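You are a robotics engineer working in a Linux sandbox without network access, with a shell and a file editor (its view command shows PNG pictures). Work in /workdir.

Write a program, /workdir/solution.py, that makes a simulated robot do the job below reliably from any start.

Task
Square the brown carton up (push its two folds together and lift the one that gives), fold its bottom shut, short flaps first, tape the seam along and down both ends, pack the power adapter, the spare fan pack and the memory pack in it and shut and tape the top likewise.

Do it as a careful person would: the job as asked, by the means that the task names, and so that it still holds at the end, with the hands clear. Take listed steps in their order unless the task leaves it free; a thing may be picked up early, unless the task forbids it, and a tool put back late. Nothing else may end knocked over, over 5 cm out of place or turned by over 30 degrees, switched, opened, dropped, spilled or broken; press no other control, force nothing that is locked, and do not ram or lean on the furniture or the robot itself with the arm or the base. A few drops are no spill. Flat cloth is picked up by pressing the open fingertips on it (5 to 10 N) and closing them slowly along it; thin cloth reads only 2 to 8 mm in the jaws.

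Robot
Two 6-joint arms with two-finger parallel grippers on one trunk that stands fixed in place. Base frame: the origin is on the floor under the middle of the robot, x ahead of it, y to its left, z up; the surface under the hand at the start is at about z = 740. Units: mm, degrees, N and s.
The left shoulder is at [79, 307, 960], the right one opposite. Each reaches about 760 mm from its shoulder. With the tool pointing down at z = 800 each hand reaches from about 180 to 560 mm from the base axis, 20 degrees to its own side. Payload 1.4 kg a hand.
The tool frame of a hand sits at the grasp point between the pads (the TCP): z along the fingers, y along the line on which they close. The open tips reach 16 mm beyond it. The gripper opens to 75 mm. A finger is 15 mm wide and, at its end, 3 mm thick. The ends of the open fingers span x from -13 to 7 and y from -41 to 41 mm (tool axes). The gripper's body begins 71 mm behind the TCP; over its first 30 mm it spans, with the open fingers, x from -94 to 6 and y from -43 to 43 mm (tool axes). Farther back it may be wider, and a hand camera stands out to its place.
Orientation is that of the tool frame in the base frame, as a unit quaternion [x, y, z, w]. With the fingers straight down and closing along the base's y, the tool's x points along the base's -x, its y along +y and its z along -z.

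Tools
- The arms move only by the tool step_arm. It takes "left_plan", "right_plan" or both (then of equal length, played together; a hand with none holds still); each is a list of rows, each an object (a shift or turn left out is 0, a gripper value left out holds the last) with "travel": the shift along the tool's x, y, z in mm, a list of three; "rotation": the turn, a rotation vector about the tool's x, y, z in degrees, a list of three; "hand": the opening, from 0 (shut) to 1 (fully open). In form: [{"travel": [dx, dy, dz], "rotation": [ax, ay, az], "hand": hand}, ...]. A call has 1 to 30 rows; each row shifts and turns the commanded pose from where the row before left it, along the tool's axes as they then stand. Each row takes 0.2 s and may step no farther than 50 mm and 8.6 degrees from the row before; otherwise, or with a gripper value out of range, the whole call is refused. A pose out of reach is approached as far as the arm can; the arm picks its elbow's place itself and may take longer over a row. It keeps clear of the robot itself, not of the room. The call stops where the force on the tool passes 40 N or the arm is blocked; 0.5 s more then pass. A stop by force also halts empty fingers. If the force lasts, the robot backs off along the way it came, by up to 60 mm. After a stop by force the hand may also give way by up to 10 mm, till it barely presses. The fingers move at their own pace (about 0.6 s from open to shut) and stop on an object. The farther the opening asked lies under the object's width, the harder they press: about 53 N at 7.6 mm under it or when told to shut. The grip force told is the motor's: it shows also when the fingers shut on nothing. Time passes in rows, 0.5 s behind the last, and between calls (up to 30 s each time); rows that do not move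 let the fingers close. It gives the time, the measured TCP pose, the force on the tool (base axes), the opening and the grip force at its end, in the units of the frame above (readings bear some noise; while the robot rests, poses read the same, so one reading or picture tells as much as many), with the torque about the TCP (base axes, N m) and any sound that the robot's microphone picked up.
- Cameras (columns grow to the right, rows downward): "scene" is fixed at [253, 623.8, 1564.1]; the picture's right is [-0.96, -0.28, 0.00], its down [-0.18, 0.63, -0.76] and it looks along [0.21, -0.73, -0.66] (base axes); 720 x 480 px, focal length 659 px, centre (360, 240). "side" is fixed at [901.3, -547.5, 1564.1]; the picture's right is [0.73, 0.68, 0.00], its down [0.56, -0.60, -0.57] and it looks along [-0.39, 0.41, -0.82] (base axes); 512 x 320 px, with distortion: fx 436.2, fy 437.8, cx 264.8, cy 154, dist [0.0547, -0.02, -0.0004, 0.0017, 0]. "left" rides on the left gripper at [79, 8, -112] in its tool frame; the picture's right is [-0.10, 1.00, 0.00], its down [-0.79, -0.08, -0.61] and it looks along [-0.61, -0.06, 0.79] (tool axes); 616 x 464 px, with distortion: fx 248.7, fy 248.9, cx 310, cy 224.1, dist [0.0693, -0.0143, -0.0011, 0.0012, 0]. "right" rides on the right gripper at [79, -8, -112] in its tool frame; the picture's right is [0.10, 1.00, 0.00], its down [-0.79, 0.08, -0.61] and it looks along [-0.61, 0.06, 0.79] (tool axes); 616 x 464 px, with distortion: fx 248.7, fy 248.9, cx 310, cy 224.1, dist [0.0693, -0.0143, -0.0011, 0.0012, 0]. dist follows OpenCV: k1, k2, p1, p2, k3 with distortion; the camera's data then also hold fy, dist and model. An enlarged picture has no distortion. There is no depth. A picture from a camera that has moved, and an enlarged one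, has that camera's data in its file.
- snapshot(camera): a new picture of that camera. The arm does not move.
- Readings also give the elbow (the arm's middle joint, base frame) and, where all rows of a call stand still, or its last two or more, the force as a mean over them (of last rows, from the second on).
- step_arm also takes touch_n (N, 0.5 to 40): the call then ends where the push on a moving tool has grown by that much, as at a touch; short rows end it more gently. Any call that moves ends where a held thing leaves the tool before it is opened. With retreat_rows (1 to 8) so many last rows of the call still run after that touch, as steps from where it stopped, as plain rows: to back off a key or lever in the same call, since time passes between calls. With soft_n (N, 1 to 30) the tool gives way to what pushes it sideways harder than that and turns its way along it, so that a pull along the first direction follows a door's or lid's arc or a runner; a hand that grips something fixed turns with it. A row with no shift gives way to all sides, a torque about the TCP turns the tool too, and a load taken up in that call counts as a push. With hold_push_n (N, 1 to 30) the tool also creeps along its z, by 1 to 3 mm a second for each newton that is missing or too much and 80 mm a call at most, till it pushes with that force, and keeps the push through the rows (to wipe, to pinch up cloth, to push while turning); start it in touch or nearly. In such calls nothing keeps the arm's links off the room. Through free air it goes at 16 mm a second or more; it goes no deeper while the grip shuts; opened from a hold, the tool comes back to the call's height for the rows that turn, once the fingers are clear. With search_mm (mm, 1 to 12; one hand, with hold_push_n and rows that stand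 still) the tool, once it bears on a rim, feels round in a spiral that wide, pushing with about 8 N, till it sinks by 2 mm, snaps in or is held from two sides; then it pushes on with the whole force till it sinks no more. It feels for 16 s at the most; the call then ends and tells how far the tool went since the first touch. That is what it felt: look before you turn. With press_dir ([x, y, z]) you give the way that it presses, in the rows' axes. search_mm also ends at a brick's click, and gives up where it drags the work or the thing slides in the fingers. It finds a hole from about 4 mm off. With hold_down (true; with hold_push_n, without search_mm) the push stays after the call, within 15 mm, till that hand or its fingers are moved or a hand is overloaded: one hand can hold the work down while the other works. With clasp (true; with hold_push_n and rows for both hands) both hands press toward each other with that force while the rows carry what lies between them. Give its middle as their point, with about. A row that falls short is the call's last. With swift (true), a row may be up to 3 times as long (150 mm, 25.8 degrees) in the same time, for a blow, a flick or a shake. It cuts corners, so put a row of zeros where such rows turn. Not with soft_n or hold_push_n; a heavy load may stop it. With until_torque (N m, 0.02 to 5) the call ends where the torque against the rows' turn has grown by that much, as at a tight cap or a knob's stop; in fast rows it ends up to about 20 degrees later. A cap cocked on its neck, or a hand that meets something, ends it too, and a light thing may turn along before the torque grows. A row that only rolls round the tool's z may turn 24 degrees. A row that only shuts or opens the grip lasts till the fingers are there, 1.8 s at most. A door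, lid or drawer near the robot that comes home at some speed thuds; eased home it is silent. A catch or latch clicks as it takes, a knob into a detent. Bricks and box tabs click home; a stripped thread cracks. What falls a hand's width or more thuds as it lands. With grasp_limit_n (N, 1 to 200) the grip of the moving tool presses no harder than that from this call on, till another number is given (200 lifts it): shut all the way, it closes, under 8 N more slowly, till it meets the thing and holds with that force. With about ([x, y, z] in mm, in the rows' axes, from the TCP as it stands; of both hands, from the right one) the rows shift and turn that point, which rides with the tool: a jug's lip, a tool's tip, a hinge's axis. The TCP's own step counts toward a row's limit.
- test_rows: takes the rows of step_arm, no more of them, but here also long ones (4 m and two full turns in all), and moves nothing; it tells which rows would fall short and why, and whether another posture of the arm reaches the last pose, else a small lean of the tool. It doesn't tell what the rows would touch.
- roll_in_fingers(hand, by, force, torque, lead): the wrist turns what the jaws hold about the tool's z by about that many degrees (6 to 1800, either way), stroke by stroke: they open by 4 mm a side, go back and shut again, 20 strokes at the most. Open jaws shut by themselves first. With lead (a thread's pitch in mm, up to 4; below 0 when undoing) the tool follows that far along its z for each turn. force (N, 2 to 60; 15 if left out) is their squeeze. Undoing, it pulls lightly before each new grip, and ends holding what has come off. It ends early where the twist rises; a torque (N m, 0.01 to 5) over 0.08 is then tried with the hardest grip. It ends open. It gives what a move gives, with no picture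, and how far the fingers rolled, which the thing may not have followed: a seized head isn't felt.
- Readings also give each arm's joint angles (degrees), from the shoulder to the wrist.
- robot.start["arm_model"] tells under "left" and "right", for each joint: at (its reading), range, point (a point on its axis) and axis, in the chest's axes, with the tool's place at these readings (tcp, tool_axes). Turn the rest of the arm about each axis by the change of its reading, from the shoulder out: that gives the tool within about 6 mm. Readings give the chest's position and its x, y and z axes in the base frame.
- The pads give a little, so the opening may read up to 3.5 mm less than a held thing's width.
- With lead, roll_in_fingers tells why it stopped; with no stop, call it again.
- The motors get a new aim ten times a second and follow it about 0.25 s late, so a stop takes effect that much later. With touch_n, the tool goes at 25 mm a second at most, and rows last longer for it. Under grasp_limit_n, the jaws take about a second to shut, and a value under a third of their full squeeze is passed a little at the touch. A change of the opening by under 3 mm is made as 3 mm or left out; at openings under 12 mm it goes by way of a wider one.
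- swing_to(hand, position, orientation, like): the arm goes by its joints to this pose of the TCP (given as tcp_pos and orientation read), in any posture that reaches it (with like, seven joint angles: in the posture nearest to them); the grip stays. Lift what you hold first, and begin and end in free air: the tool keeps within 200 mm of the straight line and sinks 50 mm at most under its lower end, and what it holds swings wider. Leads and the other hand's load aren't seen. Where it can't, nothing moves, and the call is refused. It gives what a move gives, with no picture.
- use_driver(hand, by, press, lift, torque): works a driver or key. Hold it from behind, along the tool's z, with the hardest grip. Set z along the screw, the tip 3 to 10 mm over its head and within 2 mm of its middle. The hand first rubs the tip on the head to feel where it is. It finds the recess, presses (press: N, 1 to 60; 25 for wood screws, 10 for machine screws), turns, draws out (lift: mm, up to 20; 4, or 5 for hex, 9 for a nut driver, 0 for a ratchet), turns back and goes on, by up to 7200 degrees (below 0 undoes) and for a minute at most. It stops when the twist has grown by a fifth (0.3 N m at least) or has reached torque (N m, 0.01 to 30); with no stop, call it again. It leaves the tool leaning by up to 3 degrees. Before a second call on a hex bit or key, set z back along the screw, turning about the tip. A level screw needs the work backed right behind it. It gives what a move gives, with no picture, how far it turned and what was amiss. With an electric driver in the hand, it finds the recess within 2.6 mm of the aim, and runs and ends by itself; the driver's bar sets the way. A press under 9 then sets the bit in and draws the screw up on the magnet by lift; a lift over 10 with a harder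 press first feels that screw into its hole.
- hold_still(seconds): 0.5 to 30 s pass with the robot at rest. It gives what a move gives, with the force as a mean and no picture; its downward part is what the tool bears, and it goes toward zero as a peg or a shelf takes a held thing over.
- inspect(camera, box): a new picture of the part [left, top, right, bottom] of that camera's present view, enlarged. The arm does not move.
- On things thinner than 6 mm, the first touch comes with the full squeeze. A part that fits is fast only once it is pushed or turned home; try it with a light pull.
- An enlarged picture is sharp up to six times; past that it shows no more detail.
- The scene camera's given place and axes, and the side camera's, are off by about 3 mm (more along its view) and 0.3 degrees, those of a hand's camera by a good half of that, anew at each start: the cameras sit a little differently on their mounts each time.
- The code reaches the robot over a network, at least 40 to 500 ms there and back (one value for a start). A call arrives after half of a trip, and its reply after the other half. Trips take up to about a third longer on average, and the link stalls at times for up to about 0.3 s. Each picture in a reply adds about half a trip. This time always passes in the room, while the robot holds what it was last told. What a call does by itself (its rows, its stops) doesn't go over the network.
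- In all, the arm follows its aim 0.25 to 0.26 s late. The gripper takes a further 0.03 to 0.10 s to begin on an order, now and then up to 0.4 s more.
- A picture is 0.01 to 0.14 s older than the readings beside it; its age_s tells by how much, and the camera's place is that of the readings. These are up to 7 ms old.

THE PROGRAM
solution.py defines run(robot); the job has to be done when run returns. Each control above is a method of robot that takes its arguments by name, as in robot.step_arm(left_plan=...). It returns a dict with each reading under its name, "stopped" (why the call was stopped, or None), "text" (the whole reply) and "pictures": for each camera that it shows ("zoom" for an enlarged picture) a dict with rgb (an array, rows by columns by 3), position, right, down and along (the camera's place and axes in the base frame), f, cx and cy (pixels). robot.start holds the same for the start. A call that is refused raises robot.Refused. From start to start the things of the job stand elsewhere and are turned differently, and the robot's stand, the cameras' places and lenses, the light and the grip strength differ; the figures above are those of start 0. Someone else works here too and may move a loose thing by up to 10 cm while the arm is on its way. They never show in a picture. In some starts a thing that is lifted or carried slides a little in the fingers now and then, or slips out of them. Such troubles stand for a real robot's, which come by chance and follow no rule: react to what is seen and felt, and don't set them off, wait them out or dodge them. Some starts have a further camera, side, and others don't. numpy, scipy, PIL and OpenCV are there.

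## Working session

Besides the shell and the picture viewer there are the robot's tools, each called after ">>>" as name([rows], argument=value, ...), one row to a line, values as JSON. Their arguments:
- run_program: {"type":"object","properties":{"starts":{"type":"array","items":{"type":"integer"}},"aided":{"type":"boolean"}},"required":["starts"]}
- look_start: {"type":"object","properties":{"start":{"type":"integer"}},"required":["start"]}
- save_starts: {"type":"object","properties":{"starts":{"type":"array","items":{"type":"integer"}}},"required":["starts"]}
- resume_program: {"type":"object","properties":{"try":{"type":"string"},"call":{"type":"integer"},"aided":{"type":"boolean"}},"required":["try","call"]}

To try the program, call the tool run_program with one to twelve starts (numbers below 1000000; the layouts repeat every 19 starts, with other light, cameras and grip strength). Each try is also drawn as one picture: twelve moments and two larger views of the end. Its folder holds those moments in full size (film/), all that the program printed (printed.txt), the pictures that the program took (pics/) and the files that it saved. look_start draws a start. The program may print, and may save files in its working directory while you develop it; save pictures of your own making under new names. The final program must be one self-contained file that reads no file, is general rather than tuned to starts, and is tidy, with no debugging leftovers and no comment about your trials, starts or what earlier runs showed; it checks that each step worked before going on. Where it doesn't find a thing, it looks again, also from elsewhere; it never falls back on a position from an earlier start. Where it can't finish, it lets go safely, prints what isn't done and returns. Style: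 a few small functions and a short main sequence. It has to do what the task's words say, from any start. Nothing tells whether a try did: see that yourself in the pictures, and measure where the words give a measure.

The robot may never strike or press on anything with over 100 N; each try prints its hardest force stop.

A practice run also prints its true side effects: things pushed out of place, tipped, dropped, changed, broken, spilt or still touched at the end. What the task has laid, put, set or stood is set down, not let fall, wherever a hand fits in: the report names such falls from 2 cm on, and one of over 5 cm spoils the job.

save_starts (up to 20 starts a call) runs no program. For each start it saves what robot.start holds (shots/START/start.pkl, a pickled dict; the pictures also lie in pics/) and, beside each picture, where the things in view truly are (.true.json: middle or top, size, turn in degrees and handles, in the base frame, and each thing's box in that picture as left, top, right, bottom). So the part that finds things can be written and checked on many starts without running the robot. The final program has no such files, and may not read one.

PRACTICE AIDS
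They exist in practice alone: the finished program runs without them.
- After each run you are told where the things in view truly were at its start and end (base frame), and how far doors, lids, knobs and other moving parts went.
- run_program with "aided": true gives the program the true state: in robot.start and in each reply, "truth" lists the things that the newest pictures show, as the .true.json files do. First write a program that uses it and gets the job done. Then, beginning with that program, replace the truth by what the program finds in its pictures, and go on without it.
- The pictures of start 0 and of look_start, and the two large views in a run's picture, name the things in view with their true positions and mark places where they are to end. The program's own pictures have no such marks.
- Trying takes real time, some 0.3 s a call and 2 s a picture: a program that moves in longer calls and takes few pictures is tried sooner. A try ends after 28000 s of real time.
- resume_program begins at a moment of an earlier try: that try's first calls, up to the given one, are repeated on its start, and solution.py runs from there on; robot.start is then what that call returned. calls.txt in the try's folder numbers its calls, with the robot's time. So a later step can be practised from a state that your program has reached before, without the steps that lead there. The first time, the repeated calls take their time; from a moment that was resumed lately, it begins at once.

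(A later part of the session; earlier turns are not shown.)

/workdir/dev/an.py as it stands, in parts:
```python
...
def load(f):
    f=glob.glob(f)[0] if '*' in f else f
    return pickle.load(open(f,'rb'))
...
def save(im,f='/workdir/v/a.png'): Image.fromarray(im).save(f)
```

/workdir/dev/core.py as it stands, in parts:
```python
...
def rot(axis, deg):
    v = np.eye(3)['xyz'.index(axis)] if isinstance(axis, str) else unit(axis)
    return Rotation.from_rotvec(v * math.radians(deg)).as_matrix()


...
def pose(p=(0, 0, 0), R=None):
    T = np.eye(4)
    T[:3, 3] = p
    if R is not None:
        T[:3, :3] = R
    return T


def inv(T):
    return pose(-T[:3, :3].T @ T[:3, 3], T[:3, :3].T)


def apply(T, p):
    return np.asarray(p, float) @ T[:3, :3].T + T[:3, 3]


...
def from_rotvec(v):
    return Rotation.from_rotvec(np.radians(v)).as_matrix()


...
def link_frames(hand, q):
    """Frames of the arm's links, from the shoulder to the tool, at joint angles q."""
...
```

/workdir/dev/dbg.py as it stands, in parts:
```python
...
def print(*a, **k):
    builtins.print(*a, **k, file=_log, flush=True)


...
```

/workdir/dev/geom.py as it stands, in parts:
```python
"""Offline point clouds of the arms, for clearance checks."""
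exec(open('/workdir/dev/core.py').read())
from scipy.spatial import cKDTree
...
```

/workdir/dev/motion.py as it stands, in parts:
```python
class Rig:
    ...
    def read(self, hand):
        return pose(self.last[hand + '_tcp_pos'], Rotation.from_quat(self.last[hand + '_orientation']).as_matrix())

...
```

>>> run_program(starts=[15,0,2,6], aided=true)

```text
start 15: the program ran to its end; ended at 176 s after 70 calls; force stops 0; side effects: none; picture: runs/056_start15/film.png
truly, at the start (base frame, mm): brown carton middle [375.0, -129.0, 750.0], turned -90.0 degrees; power adapter middle [526.0, 106.0, 763.0], turned -71.0 degrees; brown carton inside top [335.0, -129.0, 826.0], turned -90.0 degrees; spare fan pack middle [302.0, 67.0, 761.0], turned -155.0 degrees; memory pack middle [420.0, 240.0, 757.0], turned -104.0 degrees; brown carton back wall middle [375.0, -279.0, 759.0], turned to 178.0 degrees (shut 90.0, open 0.0); grey work board middle [405.0, -204.0, 744.0], turned -90.0 degrees; brown carton back bottom flap middle [292.0, -279.0, 759.0], turned to 0.0 degrees (shut 90.0, open 0.0); brown carton right wall middle [375.0, -314.0, 752.0], turned to 2.0 degrees (shut 90.0, open 0.0); brown carton back top flap middle [459.0, -278.0, 759.0], turned to 0.0 degrees (shut 90.0, open 0.0); brown carton right bottom flap middle [296.0, -314.0, 752.0], turned to -0.0 degrees (shut 90.0, open 0.0); brown carton left wall middle [375.0, -94.0, 756.0], turned to 2.0 degrees (shut 90.0, open 0.0); brown carton front bottom flap middle [291.0, -129.0, 750.0], turned to 0.0 degrees (shut 90.0, open 0.0); brown carton right top flap middle [455.0, -313.0, 752.0], turned to -0.0 degrees (shut 90.0, open 0.0); brown carton front top flap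 middle [459.0, -128.0, 750.0], turned to 0.0 degrees (shut 90.0, open 0.0); brown carton left bottom flap middle [295.0, -94.0, 756.0], turned to 0.0 degrees (shut 90.0, open 0.0)
truly, at the end (base frame, mm): brown carton middle [375.0, -129.0, 750.0], turned -90.0 degrees; power adapter middle [526.0, 106.0, 763.0], turned -71.0 degrees; brown carton inside top [335.0, -129.0, 826.0], turned -90.0 degrees; spare fan pack middle [302.0, 67.0, 761.0], turned -155.0 degrees; memory pack middle [420.0, 240.0, 757.0], turned -104.0 degrees; brown carton left bottom flap middle [295.0, -94.0, 756.0], turned to 0.0 degrees (shut 90.0, open 0.0); brown carton front bottom flap middle [291.0, -129.0, 750.0], turned to 0.0 degrees (shut 90.0, open 0.0); brown carton back bottom flap middle [292.0, -279.0, 759.0], turned to 0.0 degrees (shut 90.0, open 0.0); brown carton right bottom flap middle [296.0, -314.0, 752.0], turned to -0.0 degrees (shut 90.0, open 0.0); brown carton left wall middle [375.0, -94.0, 756.0], turned to 2.0 degrees (shut 90.0, open 0.0); brown carton back wall middle [375.0, -279.0, 759.0], turned to 178.0 degrees (shut 90.0, open 0.0); brown carton right wall middle [375.0, -314.0, 752.0], turned to 2.0 degrees (shut 90.0, open 0.0); grey work board middle [405.0, -204.0, 744.0], turned -90.0 degrees; brown carton left top flap middle [455.0, -93.0, 756.0], turned to 0.0 degrees (shut 90.0, open 0.0); brown carton front top flap middle [459.0, -128.0, 750.0], turned to 0.0 degrees (shut 90.0, open 0.0); brown carton right top flap middle [455.0, -313.0, 752.0], turned to -0.0 degrees (shut 90.0, open 0.0)
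truly, parts that move: brown carton back wall turns from 90 (shut) to 0 (open) degrees: 178 at the start, 178 to 178 on the way, 178 at the end; brown carton back bottom flap turns from 90 (shut) to 0 (open) degrees: 0 at the start, 0 to 0 on the way, 0 at the end; brown carton right wall turns from 90 (shut) to 0 (open) degrees: 2 at the start, 2 to 2 on the way, 2 at the end; brown carton back top flap turns from 90 (shut) to 0 (open) degrees: 0 at the start, 0 to 0 on the way, 0 at the end; brown carton right bottom flap turns from 90 (shut) to 0 (open) degrees: -0 at the start, -0 to -0 on the way, -0 at the end; brown carton left wall turns from 90 (shut) to 0 (open) degrees: 2 at the start, 2 to 2 on the way, 2 at the end; brown carton front bottom flap turns from 90 (shut) to 0 (open) degrees: 0 at the start, 0 to 0 on the way, 0 at the end; brown carton right top flap turns from 90 (shut) to 0 (open) degrees: -0 at the start, -0 to -0 on the way, -0 at the end

start 0: the program ran to its end; ended at 187 s after 72 calls; force stops 0; side effects: none; picture: runs/056_start0/film.png
truly, at the start (base frame, mm): brown carton middle [474.0, -205.0, 750.0], turned -90.0 degrees; power adapter middle [619.0, -30.0, 763.0], turned -39.0 degrees; brown carton inside top [434.0, -205.0, 826.0], turned -90.0 degrees; spare fan pack middle [492.0, 3.0, 761.0], turned -49.0 degrees; memory pack middle [507.0, 146.0, 758.0], turned -27.0 degrees; brown carton back bottom flap middle [391.0, -355.0, 759.0], turned to 0.0 degrees (shut 90.0, open 0.0); brown carton front bottom flap middle [390.0, -205.0, 750.0], turned to 0.0 degrees (shut 90.0, open 0.0); brown carton left bottom flap middle [394.0, -170.0, 756.0], turned to 0.0 degrees (shut 90.0, open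 0.0); brown carton back wall middle [474.0, -355.0, 759.0], turned to 178.0 degrees (shut 90.0, open 0.0); grey work board middle [504.0, -280.0, 744.0], turned -90.0 degrees; brown carton left wall middle [474.0, -170.0, 756.0], turned to 2.0 degrees (shut 90.0, open 0.0); brown carton back top flap middle [558.0, -355.0, 759.0], turned to 0.0 degrees (shut 90.0, open 0.0); brown carton front top flap middle [558.0, -205.0, 750.0], turned to 0.0 degrees (shut 90.0, open 0.0); brown carton left top flap middle [554.0, -170.0, 756.0], turned to 0.0 degrees (shut 90.0, open 0.0); red tape gun middle [501.0, -589.0, 777.0], turned 6.0 degrees
truly, at the end (base frame, mm): brown carton middle [474.0, -205.0, 750.0], turned -90.0 degrees; power adapter middle [619.0, -30.0, 763.0], turned -39.0 degrees; brown carton inside top [434.0, -205.0, 826.0], turned -90.0 degrees; spare fan pack middle [492.0, 3.0, 761.0], turned -49.0 degrees; memory pack middle [507.0, 146.0, 758.0], turned -27.0 degrees; brown carton front bottom flap middle [390.0, -205.0, 750.0], turned to 0.0 degrees (shut 90.0, open 0.0); brown carton left bottom flap middle [394.0, -170.0, 756.0], turned to 0.0 degrees (shut 90.0, open 0.0); brown carton back bottom flap middle [391.0, -355.0, 759.0], turned to 0.0 degrees (shut 90.0, open 0.0); brown carton left wall middle [474.0, -170.0, 756.0], turned to 2.0 degrees (shut 90.0, open 0.0); brown carton back wall middle [474.0, -355.0, 759.0], turned to 178.0 degrees (shut 90.0, open 0.0); grey work board middle [504.0, -280.0, 744.0], turned -90.0 degrees; brown carton left top flap middle [554.0, -170.0, 756.0], turned to 0.0 degrees (shut 90.0, open 0.0); brown carton front top flap middle [558.0, -205.0, 750.0], turned to 0.0 degrees (shut 90.0, open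 0.0); red tape gun middle [501.0, -589.0, 777.0], turned 6.0 degrees; brown carton back top flap middle [558.0, -355.0, 759.0], turned to 0.0 degrees (shut 90.0, open 0.0)
truly, parts that move: brown carton back bottom flap turns from 90 (shut) to 0 (open) degrees: 0 at the start, 0 to 0 on the way, 0 at the end; brown carton front bottom flap turns from 90 (shut) to 0 (open) degrees: 0 at the start, 0 to 0 on the way, 0 at the end; brown carton left bottom flap turns from 90 (shut) to 0 (open) degrees: 0 at the start, 0 to 0 on the way, 0 at the end; brown carton back wall turns from 90 (shut) to 0 (open) degrees: 178 at the start, 178 to 178 on the way, 178 at the end; brown carton left wall turns from 90 (shut) to 0 (open) degrees: 2 at the start, 2 to 2 on the way, 2 at the end; brown carton back top flap turns from 90 (shut) to 0 (open) degrees: 0 at the start, 0 to 0 on the way, 0 at the end; brown carton front top flap turns from 90 (shut) to 0 (open) degrees: 0 at the start, 0 to 0 on the way, 0 at the end; brown carton left top flap turns from 90 (shut) to 0 (open) degrees: 0 at the start, 0 to 0 on the way, 0 at the end

start 2: the program ran to its end; ended at 137 s after 73 calls; force stops 0; side effects: none; picture: runs/056_start2/film.png
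truly, at the start (base frame, mm): brown carton middle [330.0, -55.0, 750.0], turned -90.0 degrees; power adapter middle [452.0, 132.0, 763.0], turned -87.0 degrees; brown carton inside top [290.0, -55.0, 826.0], turned -90.0 degrees; spare fan pack middle [217.0, 118.0, 761.0], turned -120.0 degrees; memory pack middle [444.0, 279.0, 758.0], turned 72.0 degrees; brown carton back wall middle [330.0, -205.0, 759.0], turned to 178.0 degrees (shut 90.0, open 0.0); grey work board middle [360.0, -130.0, 744.0], turned -90.0 degrees; brown carton left wall middle [330.0, -20.0, 756.0], turned to 2.0 degrees (shut 90.0, open 0.0); brown carton front bottom flap middle [246.0, -55.0, 750.0], turned to 0.0 degrees (shut 90.0, open 0.0); brown carton back bottom flap middle [246.0, -205.0, 759.0], turned to 0.0 degrees (shut 90.0, open 0.0); brown carton left bottom flap middle [250.0, -20.0, 756.0], turned to 0.0 degrees (shut 90.0, open 0.0); brown carton front top flap middle [414.0, -55.0, 750.0], turned to 0.0 degrees (shut 90.0, open 0.0); brown carton back top flap middle [414.0, -205.0, 759.0], turned to 0.0 degrees (shut 90.0, open 0.0); brown carton right wall middle [330.0, -240.0, 752.0], turned to 2.0 degrees (shut 90.0, open 0.0); brown carton left top flap middle [410.0, -20.0, 756.0], turned to 0.0 degrees (shut 90.0, open 0.0); brown carton right bottom flap middle [250.0, -240.0, 752.0], turned to -0.0 degrees (shut 90.0, open 0.0)
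truly, at the end (base frame, mm): power adapter middle [452.0, 132.0, 763.0], turned -87.0 degrees; brown carton inside top [290.0, -55.0, 826.0], turned -90.0 degrees; spare fan pack middle [217.0, 118.0, 761.0], turned -120.0 degrees; memory pack middle [444.0, 279.0, 758.0], turned 72.0 degrees; brown carton front bottom flap middle [246.0, -55.0, 750.0], turned to 0.0 degrees (shut 90.0, open 0.0); brown carton left bottom flap middle [250.0, -20.0, 756.0], turned to 0.0 degrees (shut 90.0, open 0.0); brown carton back bottom flap middle [246.0, -205.0, 759.0], turned to 0.0 degrees (shut 90.0, open 0.0); brown carton right bottom flap middle [250.0, -240.0, 752.0], turned to -0.0 degrees (shut 90.0, open 0.0); brown carton left wall middle [330.0, -20.0, 756.0], turned to 2.0 degrees (shut 90.0, open 0.0); brown carton back wall middle [330.0, -205.0, 759.0], turned to 178.0 degrees (shut 90.0, open 0.0); grey work board middle [360.0, -130.0, 744.0], turned -90.0 degrees; red tape gun middle [356.0, -438.0, 777.0], turned 6.0 degrees; brown carton right wall middle [330.0, -240.0, 752.0], turned to 2.0 degrees (shut 90.0, open 0.0); brown carton front top flap middle [414.0, -55.0, 750.0], turned to 0.0 degrees (shut 90.0, open 0.0); brown carton left top flap middle [410.0, -20.0, 756.0], turned to 0.0 degrees (shut 90.0, open 0.0); brown carton right top flap middle [410.0, -240.0, 752.0], turned to -0.0 degrees (shut 90.0, open 0.0)
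truly, parts that move: brown carton back wall turns from 90 (shut) to 0 (open) degrees: 178 at the start, 178 to 178 on the way, 178 at the end; brown carton left wall turns from 90 (shut) to 0 (open) degrees: 2 at the start, 2 to 2 on the way, 2 at the end; brown carton front bottom flap turns from 90 (shut) to 0 (open) degrees: 0 at the start, 0 to 0 on the way, 0 at the end; brown carton back bottom flap turns from 90 (shut) to 0 (open) degrees: 0 at the start, 0 to 0 on the way, 0 at the end; brown carton left bottom flap turns from 90 (shut) to 0 (open) degrees: 0 at the start, 0 to 0 on the way, 0 at the end; brown carton front top flap turns from 90 (shut) to 0 (open) degrees: 0 at the start, 0 to 0 on the way, 0 at the end; brown carton back top flap turns from 90 (shut) to 0 (open) degrees: 0 at the start, 0 to 0 on the way, 0 at the end; brown carton right wall turns from 90 (shut) to 0 (open) degrees: 2 at the start, 2 to 2 on the way, 2 at the end

start 6: the program ran to its end; ended at 159 s after 69 calls; force stops 0; side effects: none; picture: runs/056_start6/film.png
truly, at the start (base frame, mm): brown carton middle [380.0, -255.0, 750.0], turned -90.0 degrees; power adapter middle [502.0, -68.0, 763.0], turned -87.0 degrees; brown carton inside top [340.0, -255.0, 826.0], turned -90.0 degrees; spare fan pack middle [301.0, -81.0, 761.0], turned 83.0 degrees; memory pack middle [468.0, 81.0, 758.0], turned -47.0 degrees; brown carton back bottom flap middle [296.0, -405.0, 759.0], turned to 0.0 degrees (shut 90.0, open 0.0); brown carton front bottom flap middle [296.0, -255.0, 750.0], turned to 0.0 degrees (shut 90.0, open 0.0); brown carton left bottom flap middle [300.0, -220.0, 756.0], turned to 0.0 degrees (shut 90.0, open 0.0);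 brown carton back wall middle [380.0, -405.0, 759.0], turned to 178.0 degrees (shut 90.0, open 0.0); brown carton right bottom flap middle [300.0, -440.0, 752.0], turned to -0.0 degrees (shut 90.0, open 0.0); brown carton left wall middle [380.0, -220.0, 756.0], turned to 2.0 degrees (shut 90.0, open 0.0); grey work board middle [410.0, -330.0, 744.0], turned -90.0 degrees; brown carton right wall middle [380.0, -440.0, 752.0], turned to 2.0 degrees (shut 90.0, open 0.0); brown carton back top flap middle [464.0, -405.0, 759.0], turned to 0.0 degrees (shut 90.0, open 0.0); brown carton front top flap middle [464.0, -255.0, 750.0], turned to 0.0 degrees (shut 90.0, open 0.0); brown carton left top flap middle [460.0, -220.0, 756.0], turned to 0.0 degrees (shut 90.0, open 0.0)
truly, at the end (base frame, mm): brown carton middle [380.0, -255.0, 750.0], turned -90.0 degrees; power adapter middle [502.0, -68.0, 763.0], turned -87.0 degrees; brown carton inside top [340.0, -255.0, 826.0], turned -90.0 degrees; spare fan pack middle [301.0, -81.0, 761.0], turned 83.0 degrees; memory pack middle [468.0, 81.0, 758.0], turned -47.0 degrees; brown carton left bottom flap middle [300.0, -220.0, 756.0], turned to 0.0 degrees (shut 90.0, open 0.0); brown carton front bottom flap middle [296.0, -255.0, 750.0], turned to 0.0 degrees (shut 90.0, open 0.0); brown carton left wall middle [380.0, -220.0, 756.0], turned to 2.0 degrees (shut 90.0, open 0.0); brown carton left top flap middle [460.0, -220.0, 756.0], turned to 0.0 degrees (shut 90.0, open 0.0); brown carton back bottom flap middle [296.0, -405.0, 759.0], turned to 0.0 degrees (shut 90.0, open 0.0); grey work board middle [410.0, -330.0, 744.0], turned -90.0 degrees; brown carton front top flap middle [464.0, -255.0, 750.0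], turned to 0.0 degrees (shut 90.0, open 0.0); brown carton right bottom flap middle [300.0, -440.0, 752.0], turned to -0.0 degrees (shut 90.0, open 0.0); brown carton back wall middle [380.0, -405.0, 759.0], turned to 178.0 degrees (shut 90.0, open 0.0); brown carton right wall middle [380.0, -440.0, 752.0], turned to 2.0 degrees (shut 90.0, open 0.0); brown carton right top flap middle [460.0, -440.0, 752.0], turned to -0.0 degrees (shut 90.0, open 0.0)
truly, parts that move: brown carton back bottom flap turns from 90 (shut) to 0 (open) degrees: 0 at the start, 0 to 0 on the way, 0 at the end; brown carton front bottom flap turns from 90 (shut) to 0 (open) degrees: 0 at the start, 0 to 0 on the way, 0 at the end; brown carton left bottom flap turns from 90 (shut) to 0 (open) degrees: 0 at the start, 0 to 0 on the way, 0 at the end; brown carton back wall turns from 90 (shut) to 0 (open) degrees: 178 at the start, 178 to 178 on the way, 178 at the end; brown carton right bottom flap turns from 90 (shut) to 0 (open) degrees: -0 at the start, -0 to -0 on the way, -0 at the end; brown carton left wall turns from 90 (shut) to 0 (open) degrees: 2 at the start, 2 to 2 on the way, 2 at the end; brown carton right wall turns from 90 (shut) to 0 (open) degrees: 2 at the start, 2 to 2 on the way, 2 at the end; brown carton back top flap turns from 90 (shut) to 0 (open) degrees: 0 at the start, 0 to 0 on the way, 0 at the end
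```

```bash
cd /workdir; python3 - <<'E'
from PIL import Image
import glob
fs=sorted(glob.glob('runs/056_start15/s*.png')); fs2=sorted(glob.glob('runs/056_start6/s*.png'))
sel=[fs[0],fs[5],fs[20],fs2[2],fs2[9],fs2[25]]
W,H=616,464
im=Image.new('RGB',(W*3,H*2))
for k,f in enumerate(sel): im.paste(Image.open(f),(k%3*W,k//3*H))
im.save('v/a.png')
import pickle
d=pickle.load(open(fs[0][:-3]+'pkl','rb')); print({k:v for k,v in d['pic'].items() if k!='rgb'}); print(d['last'].keys()); print(d['last']['text'])
s=pickle.load(open('shots/15/start.pkl','rb')); print(s.keys()); print(s['arm_model']['right'])
E
```

```text
{'position': array([ 365.5, -413.1,  985.1]), 'right': array([-0.8906,  0.3608,  0.2769]), 'down': array([0.4008, 0.3347, 0.8528]), 'along': array([ 0.2149,  0.8705, -0.4427]), 'f': 248.7, 'cx': 310.0, 'cy': 224.1, 'fy': 248.9, 'dist': array([ 0.0693, -0.0143, -0.0011,  0.0012,  0.    ]), 'model': 'radial', 'age_s': 0.038}
dict_keys(['stopped', 'text', 'time', 'left_tcp_pos', 'left_orientation', 'left_wrist_force', 'left_torque', 'left_gripper_width', 'left_grip_force', 'left_joint angles', 'left_elbow', 'right_tcp_pos', 'right_orientation', 'right_wrist_force', 'right_torque', 'right_gripper_width', 'right_grip_force', 'right_joint angles', 'right_elbow', "right joints allow a turn about the tool's z of", 'chest position', 'chest axes', 'truth'])
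time: 6.5
left_tcp_pos: [250.1, 519.5, 975.7]
left_orientation: [-0.338, 0.941, 0.003, 0.001]
left_wrist_force: [-0.9, 0.0, 0.1]
left_torque: [-0.01, 0.01, -0.03]
left_gripper_width: 75.0
left_grip_force: 0.0
left_joint angles: [-47.7, 13.3, 0.0, 90.7, 75.8, 90.3, -8.2]
left_elbow: [114.0, 360.0, 1216.9]
right_tcp_pos: [393.2, -296.4, 920.2]
right_orientation: [-0.474, 0.843, 0.237, 0.089]
right_wrist_force: [2.3, 0.7, -0.3]
right_torque: [-0.04, 0.04, -0.03]
right_gripper_width: 75.0
right_grip_force: 0.0
right_joint angles: [-6.7, 25.6, 0.0, 88.0, 74.9, 61.8, -67.6]
right_elbow: [193.0, -316.1, 1198.0]
right joints allow a turn about the tool's z of: [190.0, -50.0]
chest position: [0.0, -0.1, 960.0]
chest axes: [[1.0, 0.0, 0.0], [0.0, 1.0, 0.0], [0.0, 0.0, 1.0]]
dict_keys(['stopped', 'text', 'time', 'left_tcp_pos', 'left_orientation', 'left_wrist_force', 'left_torque', 'left_gripper_width', 'left_grip_force', 'left_joint angles', 'left_elbow', 'right_tcp_pos', 'right_orientation', 'right_wrist_force', 'right_torque', 'right_gripper_width', 'right_grip_force', 'right_joint angles', 'right_elbow', 'chest position', 'chest axes', 'pictures', 'arm_model'])
{'at': [12.06, 18.72, 0.0, 87.18, 74.09, 89.7, 12.1], 'range': [[-148.0, 173.0], [-88.0, 118.0], [0.0, 0.0], [2.0, 175.0], [-88.0, 88.0], [2.0, 178.0], [-118.0, 118.0]], 'point': [[60.0, -300.0, -40.9], [79.6, -295.8, 0.0], [79.6, -295.8, 0.0], [162.4, -278.1, 250.0], [408.9, -225.4, 240.6], [447.6, -217.2, 166.7], [408.9, -225.3, 131.3]], 'axis': [[0.0, 0.0, 1.0], [-0.2089, 0.9779, 0.0], [0.0, 0.0, 0.0], [-0.2089, 0.9779, 0.0], [-0.2089, 0.9779, 0.0], [-0.9779, -0.2089, -0.0003], [-0.0008, 0.0053, -1.0]], 'slides': [False, False, False, False, False, False, False], 'tcp': [364.8, -224.6, 0.4], 'tool_axes': [[-1.0, 0.0008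, 0.0009], [0.0008, 1.0, 0.0052], [-0.0008, 0.0053, -1.0]]}
```

View /workdir/v/a.png

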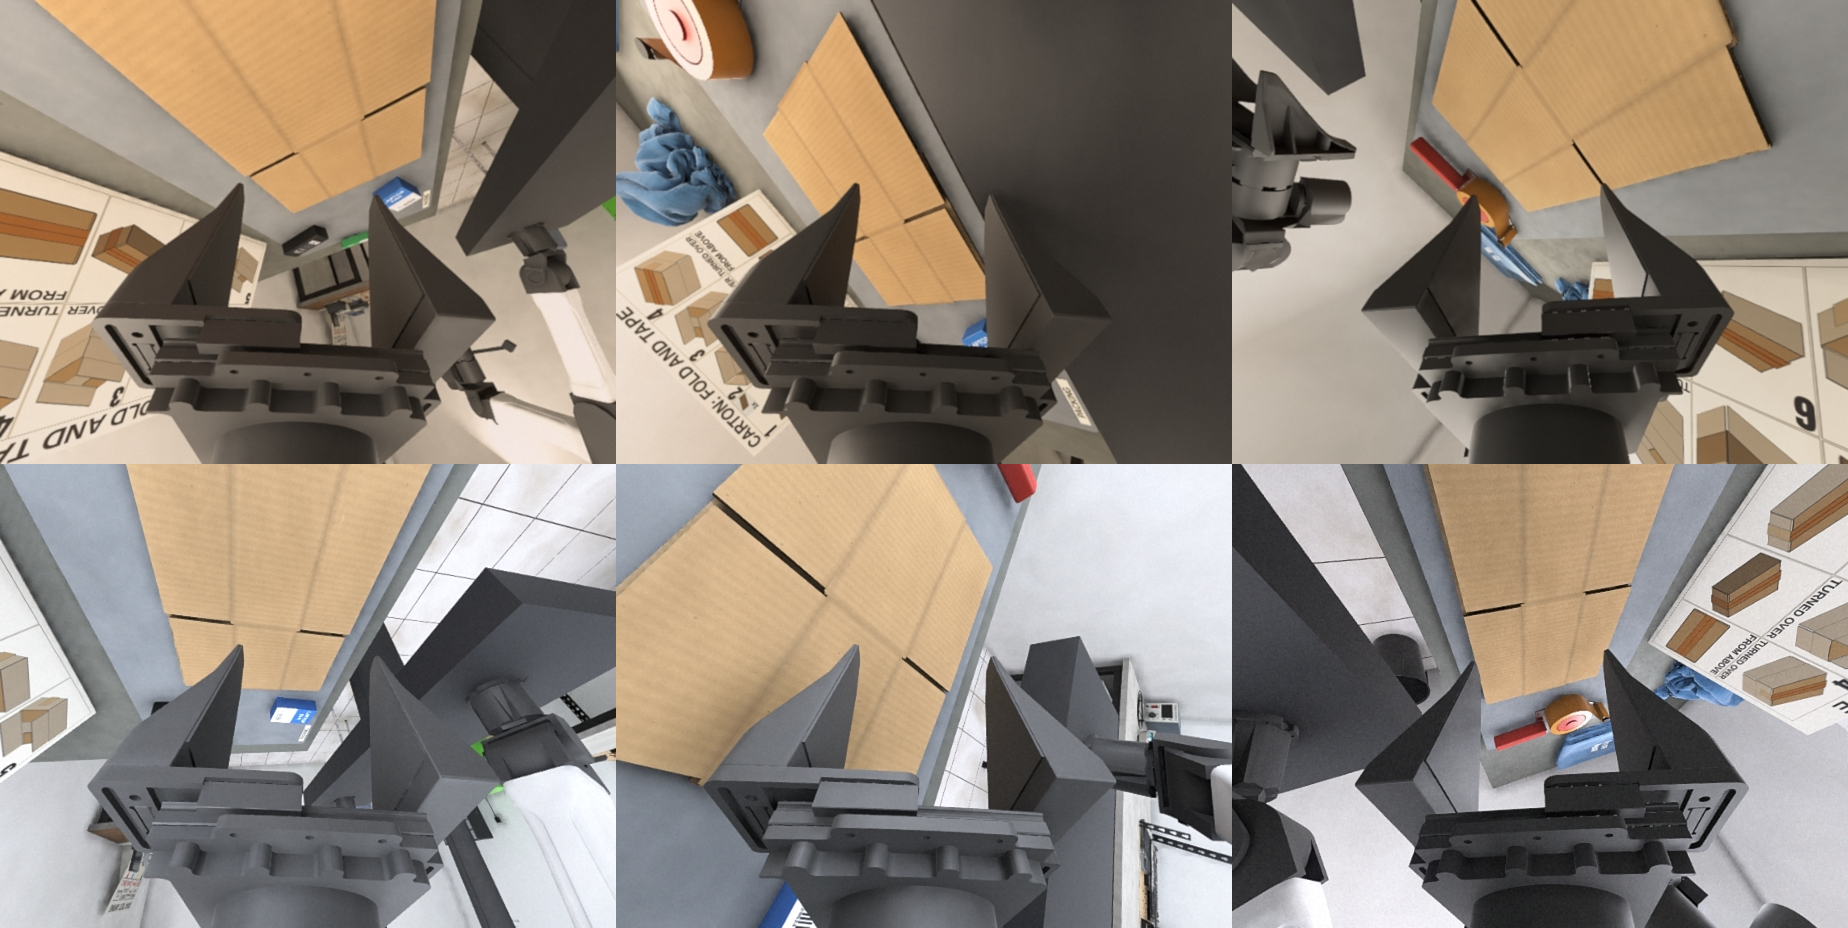

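```bash
cd /workdir/dev; cat > vis.py <<'E'


class View:
    """A picture without lens distortion, with its camera's place."""

    def __init__(self, picture):
        axes = np.column_stack([picture['right'], picture['down'], picture['along']])
        self.place = pose(picture['position'], Rotation.from_matrix(axes).as_matrix())
        self.f = np.array([picture['f'], picture.get('fy', picture['f'])], float)
        self.centre = np.array([picture['cx'], picture['cy']]) - 0.5
        height, width = picture['rgb'].shape[:2]
        K = np.array([[self.f[0], 0, self.centre[0]], [0, self.f[1], self.centre[1]], [0, 0, 1]])
        u, v = cv2.initUndistortRectifyMap(K, np.array(picture.get('dist', np.zeros(5))), None, K, (width, height), cv2.CV_32FC1)
        self.rgb = cv2.remap(picture['rgb'].astype(np.float32), u, v, cv2.INTER_LINEAR)
        self.free = ((u > 1) & (v > 1) & (u < width - 2) & (v < height - 2)).astype(np.uint8)

    def pixels(self, local):
        return local[..., :2] / np.maximum(local[..., 2:], 5.0) * self.f + self.centre

    def project(self, points):
        return self.pixels(apply(inv(self.place), points))

    def on_level(self, pixels, z):
        rays = np.c_[(np.reshape(pixels, (-1, 2)) - self.centre) / self.f, np.ones(np.size(pixels) // 2)] @ self.place[:3, :3].T
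        return self.place[:3, 3] + rays * ((z - self.place[2, 3]) / rays[:, 2])[:, None]

    def hide(self, points, spread=0):
        """Mark what the convex thing with these corners covers as not seen."""
        local = apply(inv(self.place), points)
        if local[:, 2].max() > 20:
            hull = cv2.convexHull(np.clip(self.pixels(local), -5000, 5000).astype(np.int32))
            cv2.fillConvexPoly(self.free, hull, 0)
            cv2.polylines(self.free, [hull], True, 0, 2 * spread + 1)


def sample(image, pixels):
    flat = np.asarray(pixels, np.float32).reshape(-1, pixels.shape[-2], 2)
    return cv2.remap(image, flat[..., 0], flat[..., 1], cv2.INTER_LINEAR).reshape(pixels.shape[:-1] + image.shape[2:])


def outline(view, parts, spacing=5.0):
    """Points on the outline of convex parts (corners in the camera's frame), as weights of two corners, with outward normals."""
    hulls, first = [], 0
    for corners in parts:
        if corners[:, 2].min() > 15:
            pixels = view.pixels(corners)
            order = cv2.convexHull(pixels.astype(np.float32), returnPoints=False)[:, 0]
            side = np.roll(pixels[order], -1, 0) - pixels[order]
            length = np.linalg.norm(side, axis=1) + 1e-9
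            hulls.append((first + order, pixels[order], length, side[:, ::-1] * (1, -1) / length[:, None]))
        first += len(corners)
    if not hulls:
        return np.zeros((0, 2), int), np.zeros((0, 1)), np.zeros((0, 2))
    ends, share, normals = [], [], []
    for order, _, length, normal in hulls:
        run = np.r_[0, np.cumsum(np.minimum(length, 600))]
        at = np.arange(spacing / 2, run[-1], spacing)
        k = np.searchsorted(run, at) - 1
        ends.append(np.c_[order[k], np.roll(order, -1)[k]])
        share.append((at - run[k]) / np.diff(run)[k])
        normals.append(normal[k])
    ends, share, normals = np.vstack(ends), np.concatenate(share)[:, None], np.vstack(normals)
    corners = np.vstack(parts)
    pixels = view.pixels(corners[ends[:, 0]] * (1 - share) + corners[ends[:, 1]] * share)
    keep = (pixels > 2).all(1) & (pixels < np.array(view.free.shape[::-1]) - 3).all(1)
    for _, start, _, normal in hulls:
        for out in (0.3, 2.0, 5.0):
            keep &= ((pixels + out * normals) @ normal.T - (start * normal).sum(1)).max(1) > 0
    return ends[keep], share[keep], normals[keep]


def edges_near(view, likeness, pixels, normals, reach):
    """Along each normal: how far off the thing's edge is, and how clear it is (below 0 where it is hidden)."""
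    steps = np.arange(-reach - 4, reach + 4.1, 0.5)
    lines = pixels[:, None] + steps[:, None] * normals[:, None]
    values, free = sample(likeness, lines), sample(view.free.astype(np.float32), lines) > 0.99
    kernel = np.r_[np.linspace(0.5, 1, 8), 0, -np.linspace(1, 0.5, 8)][None] / 6
    drop = cv2.filter2D(values, -1, kernel)[:, 8:-8]
    clear = cv2.erode(free.astype(np.uint8), np.ones((1, 13)))[:, 8:-8] > 0
    steps = steps[8:-8]
    peaks = clear & (drop >= np.roll(drop, 1, 1)) & (drop >= np.roll(drop, -1, 1))
    peaks[:, [0, -1]] = False
    score = np.where(peaks, drop * (1 - 0.5 * (steps / reach) ** 2), 0)
    best = np.clip(score.argmax(1), 1, len(steps) - 2)
    a, b, c = (drop[np.arange(len(best)), best + k] for k in (-1, 0, 1))
    offset = steps[best] + np.clip(0.25 * (a - c) / np.minimum(a - 2 * b + c, -1e-6), -0.25, 0.25)
    return offset, np.where(clear[:, len(steps) // 2], np.where(score.max(1) > 0, b, 0), -1)


def fit_outline(view, likeness, shape, spread, reaches=(36, 30, 24, 18, 12, 9, 6, 4, 4), start=None):
    """Find the values x (0 +- spread) at which the parts shape(x) match the picture.

    Returns x, its covariance, the share of the outline that matches and the number of matching points."""
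    spread = np.asarray(spread, float)
    prior = np.linalg.inv(spread) if spread.ndim == 2 else np.diag(spread ** -2.0)
    x = np.zeros(len(prior)) if start is None else np.array(start, float)
    for reach in reaches:
        parts = shape(x)
        ends, share, normals = outline(view, parts)
        if len(ends) < 8:
            return x, np.linalg.inv(prior), 0.0, 0

        def pixels_of(parts):
            corners = np.vstack(parts)
            return view.pixels(corners[ends[:, 0]] * (1 - share) + corners[ends[:, 1]] * share)

        pixels = pixels_of(parts)
        J = np.column_stack([((pixels_of(shape(x + 0.05 * e)) - pixels) * normals).sum(1) / 0.05 for e in np.eye(len(x))])
        offset, clearness = edges_near(view, likeness, pixels, normals, reach)
        trust = np.clip((clearness - 0.1) / 0.3, 0, 1)
        step = np.zeros(len(x))
        for scale in reach * np.array([0.6, 0.4, 0.3, 0.2, 0.2]):
            miss = offset - J @ step
            weight = trust / (1 + (miss / scale) ** 2) ** 2 / (1.5 + 0.3 * reach) ** 2
            information = J.T @ (J * weight[:, None]) + prior
            step = np.linalg.solve(information, J.T @ (weight * offset) - prior @ x)
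        x = x + step
    matched = (np.abs(miss) < 1.8) & (trust > 0.3)
    fit_outline.debug = pixels + normals * (J @ step)[:, None], matched, clearness
    return x, np.linalg.inv(information), matched.sum() / max((clearness >= 0).sum(), 1), int(matched.sum())


CORNERS = np.array([(x, y, z) for x in (-1, 1) for y in (-1, 1) for z in (-1, 1)], float)


def block(low, high):
    return np.where(CORNERS < 0, low, high).astype(float)


def carton_parts(skew=0.0, flaps=np.zeros(8)):
    """Corners of the carton's plates. Walls and flaps go left, right, front, back; the flaps at +Z come first."""
    across = np.array([math.sin(math.radians(skew)), math.cos(math.radians(skew)), 0])
    X, Z = np.eye(3)[[0, 2]]
    parts = []
    for k, (middle, way, length, height) in enumerate(((110 * X, across, 75, 41.5), (-110 * X, -across, 75, 41.5),
                                                       (75 * across, -X, 110, 45.5), (-75 * across, X, 110, 45.5))):
        out = np.cross(way, Z)
        middle = middle + 1.75 * out
        parts.append(middle + CORNERS @ np.array([length * way, 1.75 * out, height * Z]))
        for up, angle in ((Z, flaps[k]), (-Z, flaps[k + 4])):
            c, s = math.cos(math.radians(angle)), math.sin(math.radians(angle))
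            along = c * up - s * out
            parts.append(middle + height * up + 38 * along + CORNERS @ np.array([(length - 2) * way, 1.75 * (c * out + s * up), 38 * along]))
    return parts


def brownness(view):
    r, g, b = np.moveaxis(cv2.GaussianBlur(view.rgb, (0, 0), 0.7), -1, 0)
    return np.clip((r - b) / (r + b + 12) / 0.3, -0.2, 1.0).astype(np.float32)


def hand_parts(width):
    """Convex parts of a hand in its tool frame."""
    w = width / 2
    finger = np.array([(-4, w, 17), (4, w, 17), (-4, w + 3, 17), (4, w + 3, 17), (-16, w, -5), (-16, w + 6, -5), (7, w, -30), (7, w + 15, -30),
                       (-86, w, -66), (-86, w + 14, -66), (7, w, -66), (7, w + 28, -62), (7, w + 28, -72)], float)
    return [finger, finger * (1, -1, 1), block((-94, -max(50, w + 28), -101), (7, max(50, w + 28), -62))]
E
cat > an.py <<'E'
exec(open('/workdir/dev/core.py').read()); exec(open('/workdir/dev/vis.py').read())
import pickle,glob,json,time
from PIL import Image
np.set_printoptions(precision=1, suppress=True, linewidth=200)
def load(f):
    f=glob.glob(f)[0] if '*' in f else f
    return pickle.load(open(f,'rb'))
def save(im,f='/workdir/v/a.png'): Image.fromarray(np.asarray(im).astype(np.uint8)).save(f)
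def readpose(last,h): return pose(last[h+'_tcp_pos'],Rotation.from_quat(last[h+'_orientation']).as_matrix())
def drawn(v,text=''):
    im=(v.rgb*(0.6+0.4*v.free[...,None])).astype(np.uint8).copy(); p,m,c=fit_outline.debug
    for a,b,d in zip(p,m,c):
        if d>=0: cv2.circle(im,(int(round(a[0])),int(round(a[1]))),1,(0,255,0) if b else (255,0,0),-1)
    cv2.putText(im,text,(5,im.shape[0]-8),0,0.55,(255,255,0),2)
    return im
def sheet(ims,cols=3,scale=1,f='/workdir/v/a.png'):
    ims=[cv2.resize(i,(int(616*scale),int(464*scale)),interpolation=cv2.INTER_AREA) for i in ims]
    ims+=[0*ims[0]]*(-len(ims)%cols); save(np.vstack([np.hstack(ims[k:k+cols]) for k in range(0,len(ims),cols)]),f)
FLAT={15:(375,-129),0:(474,-205),2:(330,-55),6:(380,-255)}
def flat_pose(x,y,yaw=-90,skew=88):
    R=rot('z',yaw+90)@np.array([[0,0,-1.],[1,0,0],[0,-1,0]])
    a=math.radians(skew)
    return pose(np.array([x,y,751.5])-R@(75*np.array([math.sin(a),math.cos(a),0])),R)
E
cat > t.py <<'E'
exec(open('an.py').read())
out=[];ims=[]
for s in FLAT:
    C=flat_pose(*FLAT[s]); parts=[apply(C,p) for p in carton_parts(88)]
    for f in sorted(glob.glob(f'/workdir/runs/056_start{s}/s*.pkl')):
        d=load(f); h=f.split('_')[-1][:-4]; v=View(d['pic']); T=readpose(d['last'],h); M=inv(T)@v.place
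        for p in hand_parts(75): v.hide(apply(T,p),3)
        tool=lambda x: pose(T[:3,3]+x[:3],from_rotvec(x[3:])@T[:3,:3])
        shape=lambda x: [apply(inv(tool(x)@M),p) for p in parts]
        t0=time.time(); x,cov,q,n=fit_outline(v,brownness(v),shape,[10,10,10,5,5,5])
        qq=np.delete(d['last'][h+'_joint angles'],2)
        out.append(dict(s=s,h=h,T=T,x=x,cov=cov,q=q,n=n,j=qq,F=d['last'][h+'_wrist_force']))
        if s==15: print(s,h,x,np.sqrt(np.diag(cov)),round(q,2),n,qq,link_frames(h,qq)[-1][:3,3]-T[:3,3],round(time.time()-t0,2))
        ims.append(drawn(v,f'{s} {h} {q:.2f}'))
pickle.dump(out,open('/tmp/cal.pkl','wb')); sheet(ims[::11],4,0.75)
print(np.sort([o['q']*100 for o in out]).round())
E
python3 t.py
```

```text
15 right [ 0.6  1.5 -1.5  0.2 -1.8 -0.4] [3.1 3.5 0.9 0.4 0.8 0.3] 1.0 156 [ -6.7  25.6  88.   74.9  61.8 -67.6] [0.1 0.3 0.1] 0.07
15 right [ 0.5  2.2 -0.8  0.1 -1.7 -0.4] [3.2 2.8 2.4 0.7 0.6 0.5] 0.91 120 [ -7.6  12.2  97.4  69.7  67.1 -26. ] [-0.1 -0.3 -0.2] 0.06
15 right [ 3.1 -2.3  0.2  0.1 -1.4 -0.2] [2.4 1.7 3.5 0.4 1.  0.3] 0.99 131 [-31.6  11.2 118.8  56.4  51.4  16.1] [0.1 0.2 0.1] 0.07
15 right [-0.5  0.8 -2.7  0.6 -0.9 -0.6] [3.2 2.1 1.1 0.5 0.9 0.2] 0.99 143 [ 49.3  11.2 113.2  59.9 111.5 -88.1] [-0.1 -0.  -0.2] 0.08
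15 right [ 2.4 -4.2 -2.   0.3 -1.4 -0.4] [6.4 3.9 1.1 0.8 1.7 0.4] 1.0 101 [ -5.9  11.5 107.4  63.2  76.9  89.7] [-0.4 -0.2 -0.4] 0.07
15 right [-2.1  1.7 -2.1  1.2 -1.1 -0.1] [2.1 6.5 7.6 0.8 1.  0.7] 0.96 104 [ 64.7  -7.3 134.7  63.7 116.6  17.3] [ 0.1 -0.1 -0.3] 0.06
15 right [ 1.5  1.3 -2.4 -3.4 -1.3  0.5] [6.2 4.3 6.1 2.4 3.1 0.6] 0.98 94 [-54.2   8.3 131.6  60.5  69.1  97.2] [-0.5  0.3 -0.1] 0.08
15 right [ 1.8 -3.3  0.1 -0.2 -1.7 -0.8] [0.8 3.3 7.4 0.6 1.2 0.5] 0.98 117 [-44.8  -3.  145.8  39.7  68.7  36. ] [ 0.1 -0.2 -0. ] 0.08
15 right [ 2.5 -2.5  1.3 -0.2 -1.5 -0.2] [2.1 2.6 6.8 0.5 1.  0.6] 0.98 127 [-46.8   2.8 142.5  41.1  65.2  13.5] [0.2 0.  0.3] 0.07
15 right [ 6.1 -3.9 -1.2 -0.2 -1.1 -0.6] [5.8 3.1 5.9 0.7 1.8 0.4] 1.0 118 [-27.   10.9 109.9  72.3  78.5  42. ] [-0.3  0.1  0.3] 0.08
15 right [ 0.4 -6.  -4.2  0.  -1.9 -0.9] [6.  1.9 3.  0.6 2.1 0.4] 0.92 116 [-22.5  29.8  92.7  84.3  78.5 117.7] [-0.  -0.1 -0. ] 0.08
15 right [ 2.8 -3.5  0.4  0.7 -1.6  0. ] [1.1 4.1 4.  0.7 0.9 0.5] 0.99 118 [ -1.6  -7.2 138.7  44.4  91.   60.5] [-0.   0.1  0.2] 0.08
15 right [ 3.9 -2.4 -4.2 -0.4 -1.  -0.5] [5.9 1.4 5.3 0.6 2.3 0.4] 0.89 102 [-38.6  40.   92.2  79.1  69.   23.7] [-0.   0.3 -0.1] 0.07
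15 right [ 4.4 -5.   0.8  0.2 -1.2 -0.3] [3.7 4.3 7.4 0.7 1.4 0.5] 0.99 112 [-33.6 -12.1 127.6  67.7  73.   43.8] [ 0.1  0.  -0.1] 0.07
15 right [ 1.5 -5.6  2.3 -0.3 -1.1  0.2] [1.3 4.2 9.1 0.9 1.3 0.5] 0.96 100 [-67.5 -14.1 146.6  62.4  59.7  31.8] [ 0.1 -0.1 -0.1] 0.07
15 right [ 2.6 -2.2 -5.2  0.1 -1.8 -0.7] [3.1 2.6 3.4 0.8 0.9 0.3] 0.91 119 [-10.1  40.8  81.1  87.4  71.6 -14.3] [-0.4  0.2 -0.3] 0.07
15 left [-1.1 -2.5  2.   0.1 -1.5  1.3] [3.9 6.  2.3 0.5 1.  0.3] 0.99 113 [ 56.1  31.3  78.   41.5  85.6 -15.8] [-0.1 -0.2 -0.2] 0.07
15 left [-3.6 -1.2  3.7 -1.  -1.4  1.3] [4.5 1.6 5.2 0.7 1.1 0.4] 0.86 96 [ 68.4   3.7 128.8   5.2 100.6 -92.7] [-0.1  0.  -0.2] 0.06
15 left [ 0.5 -2.2 -1.9  1.  -1.7  0.3] [3.8 6.2 2.2 0.4 1.1 0.3] 0.99 112 [ 37.8  52.4  48.5  63.9  52.2 -51.3] [-0.4 -0.1 -0.4] 0.08
15 left [-4.3  0.   2.   0.1 -1.1  0.9] [3.6 0.9 4.3 0.3 1.5 0.2] 0.96 166 [ 36.8  19.7 128.9 -10.2  61.5 104.6] [0.3 0.  0.6] 0.07
15 left [-0.6  1.7 -4.6  0.8 -1.3  0.3] [3.6 0.9 2.1 0.4 0.9 0.4] 0.92 116 [33.3 56.8 47.2 61.9 48.5  0.7] [-0.5 -0.2 -0.4] 0.07
15 left [ 0.4 -1.4  0.3  0.4 -1.4  1.3] [3.  5.2 1.1 0.4 0.8 0.3] 0.99 128 [ 47.7  33.4  83.   32.7  71.  -13. ] [ 0.2 -0.1  0.1] 0.07
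15 left [ 0.1 -1.5  0.6  0.7 -1.4  0.9] [4.2 6.5 1.4 0.4 0.9 0.4] 1.0 107 [ 34.   13.7 109.9  23.8  54.6 -40.4] [-0.2 -0.1 -0.1] 0.06
15 left [-0.7  1.1  1.3 -1.1 -1.1  1.1] [8.8 9.  8.9 0.6 1.9 1.7] 0.26 48 [ 75.7  21.9 117.1  -1.  125.6  55.5] [-0.   0.1 -0.3] 0.07
15 left [ 0.  -2.3 -2.2  0.9 -1.6  0.5] [3.2 5.7 1.2 0.5 0.8 0.3] 0.99 114 [ 41.   59.4  35.   69.   57.4 -30. ] [-0.  -0.2  0.3] 0.07
15 left [-4.5  0.1 -0.6 -0.2 -2.   0.7] [2.5 3.8 2.8 0.7 0.7 0.4] 0.99 124 [54.  31.2 71.  54.5 89.  76.3] [-0.3 -0.1 -0.1] 0.06
15 left [-5.4  0.7  0.4 -1.5 -1.7  0.4] [2.1 9.1 6.5 0.6 0.9 0.8] 1.0 98 [ 87.3  18.7 110.3  19.8 131.9  -2.2] [ 0.4 -0.2  0.1] 0.06
15 left [-13.   -1.8  -2.3  -1.8  -2.2   1.5] [1.7 5.8 2.1 0.8 0.4 0.7] 0.76 131 [ 78.8  27.5  85.8  42.5 124.5  65.8] [-0.3  0.1  0. ] 0.07
15 left [-7.4 -2.3  0.9 -1.4 -1.6  0.8] [2.  8.4 7.7 0.7 1.  0.7] 0.99 110 [ 86.6  50.6  50.8  67.5 133.3  19. ] [-0.2 -0.3  0.1] 0.06
15 left [-7.6 -0.1  2.3 -0.7 -1.7  0.6] [1.5 3.5 5.1 0.6 0.9 0.4] 1.0 117 [ 59.    6.6 123.2  10.6  95.8 111.4] [ 0.1  0.2 -0.1] 0.07
15 left [-1.4 -0.2  3.9 -0.4 -1.3  1.3] [2.6 6.1 2.2 0.5 0.8 0.3] 0.99 111 [ 61.6  20.5 114.2   1.9  91.3 -41.9] [-0.2 -0.2  0. ] 0.07
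15 left [ 0.3 -0.1  1.2 -1.4 -1.2  0.3] [9.6 9.8 5.5 0.6 1.  1.5] 0.5 60 [ 84.9  15.9 122.7   1.2 130.3   6.1] [-0.5 -0.3  0.1] 0.06
[  0.   2.   2.   3.   3.   3.  26.  27.  50.  76.  85.  86.  86.  88.  89.  89.  91.  91.  92.  92.  92.  92.  92.  92.  92.  92.  92.  93.  93.  94.  95.  96.  96.  96.  96.  96.  96.  97.  97.
  97.  97.  97.  98.  98.  98.  98.  98.  98.  98.  98.  98.  98.  98.  98.  98.  98.  98.  98.  98.  99.  99.  99.  99.  99.  99.  99.  99.  99.  99.  99.  99.  99.  99.  99.  99.  99.  99.  99.
  99.  99.  99.  99.  99.  99.  99.  99.  99.  99.  99.  99.  99.  99.  99.  99.  99.  99.  99. 100. 100. 100. 100. 100. 100. 100. 100. 100. 100. 100. 100. 100. 100. 100. 100. 100. 100. 100. 100.
 100. 100. 100. 100. 100. 100. 100. 100. 100. 100. 100.]
```

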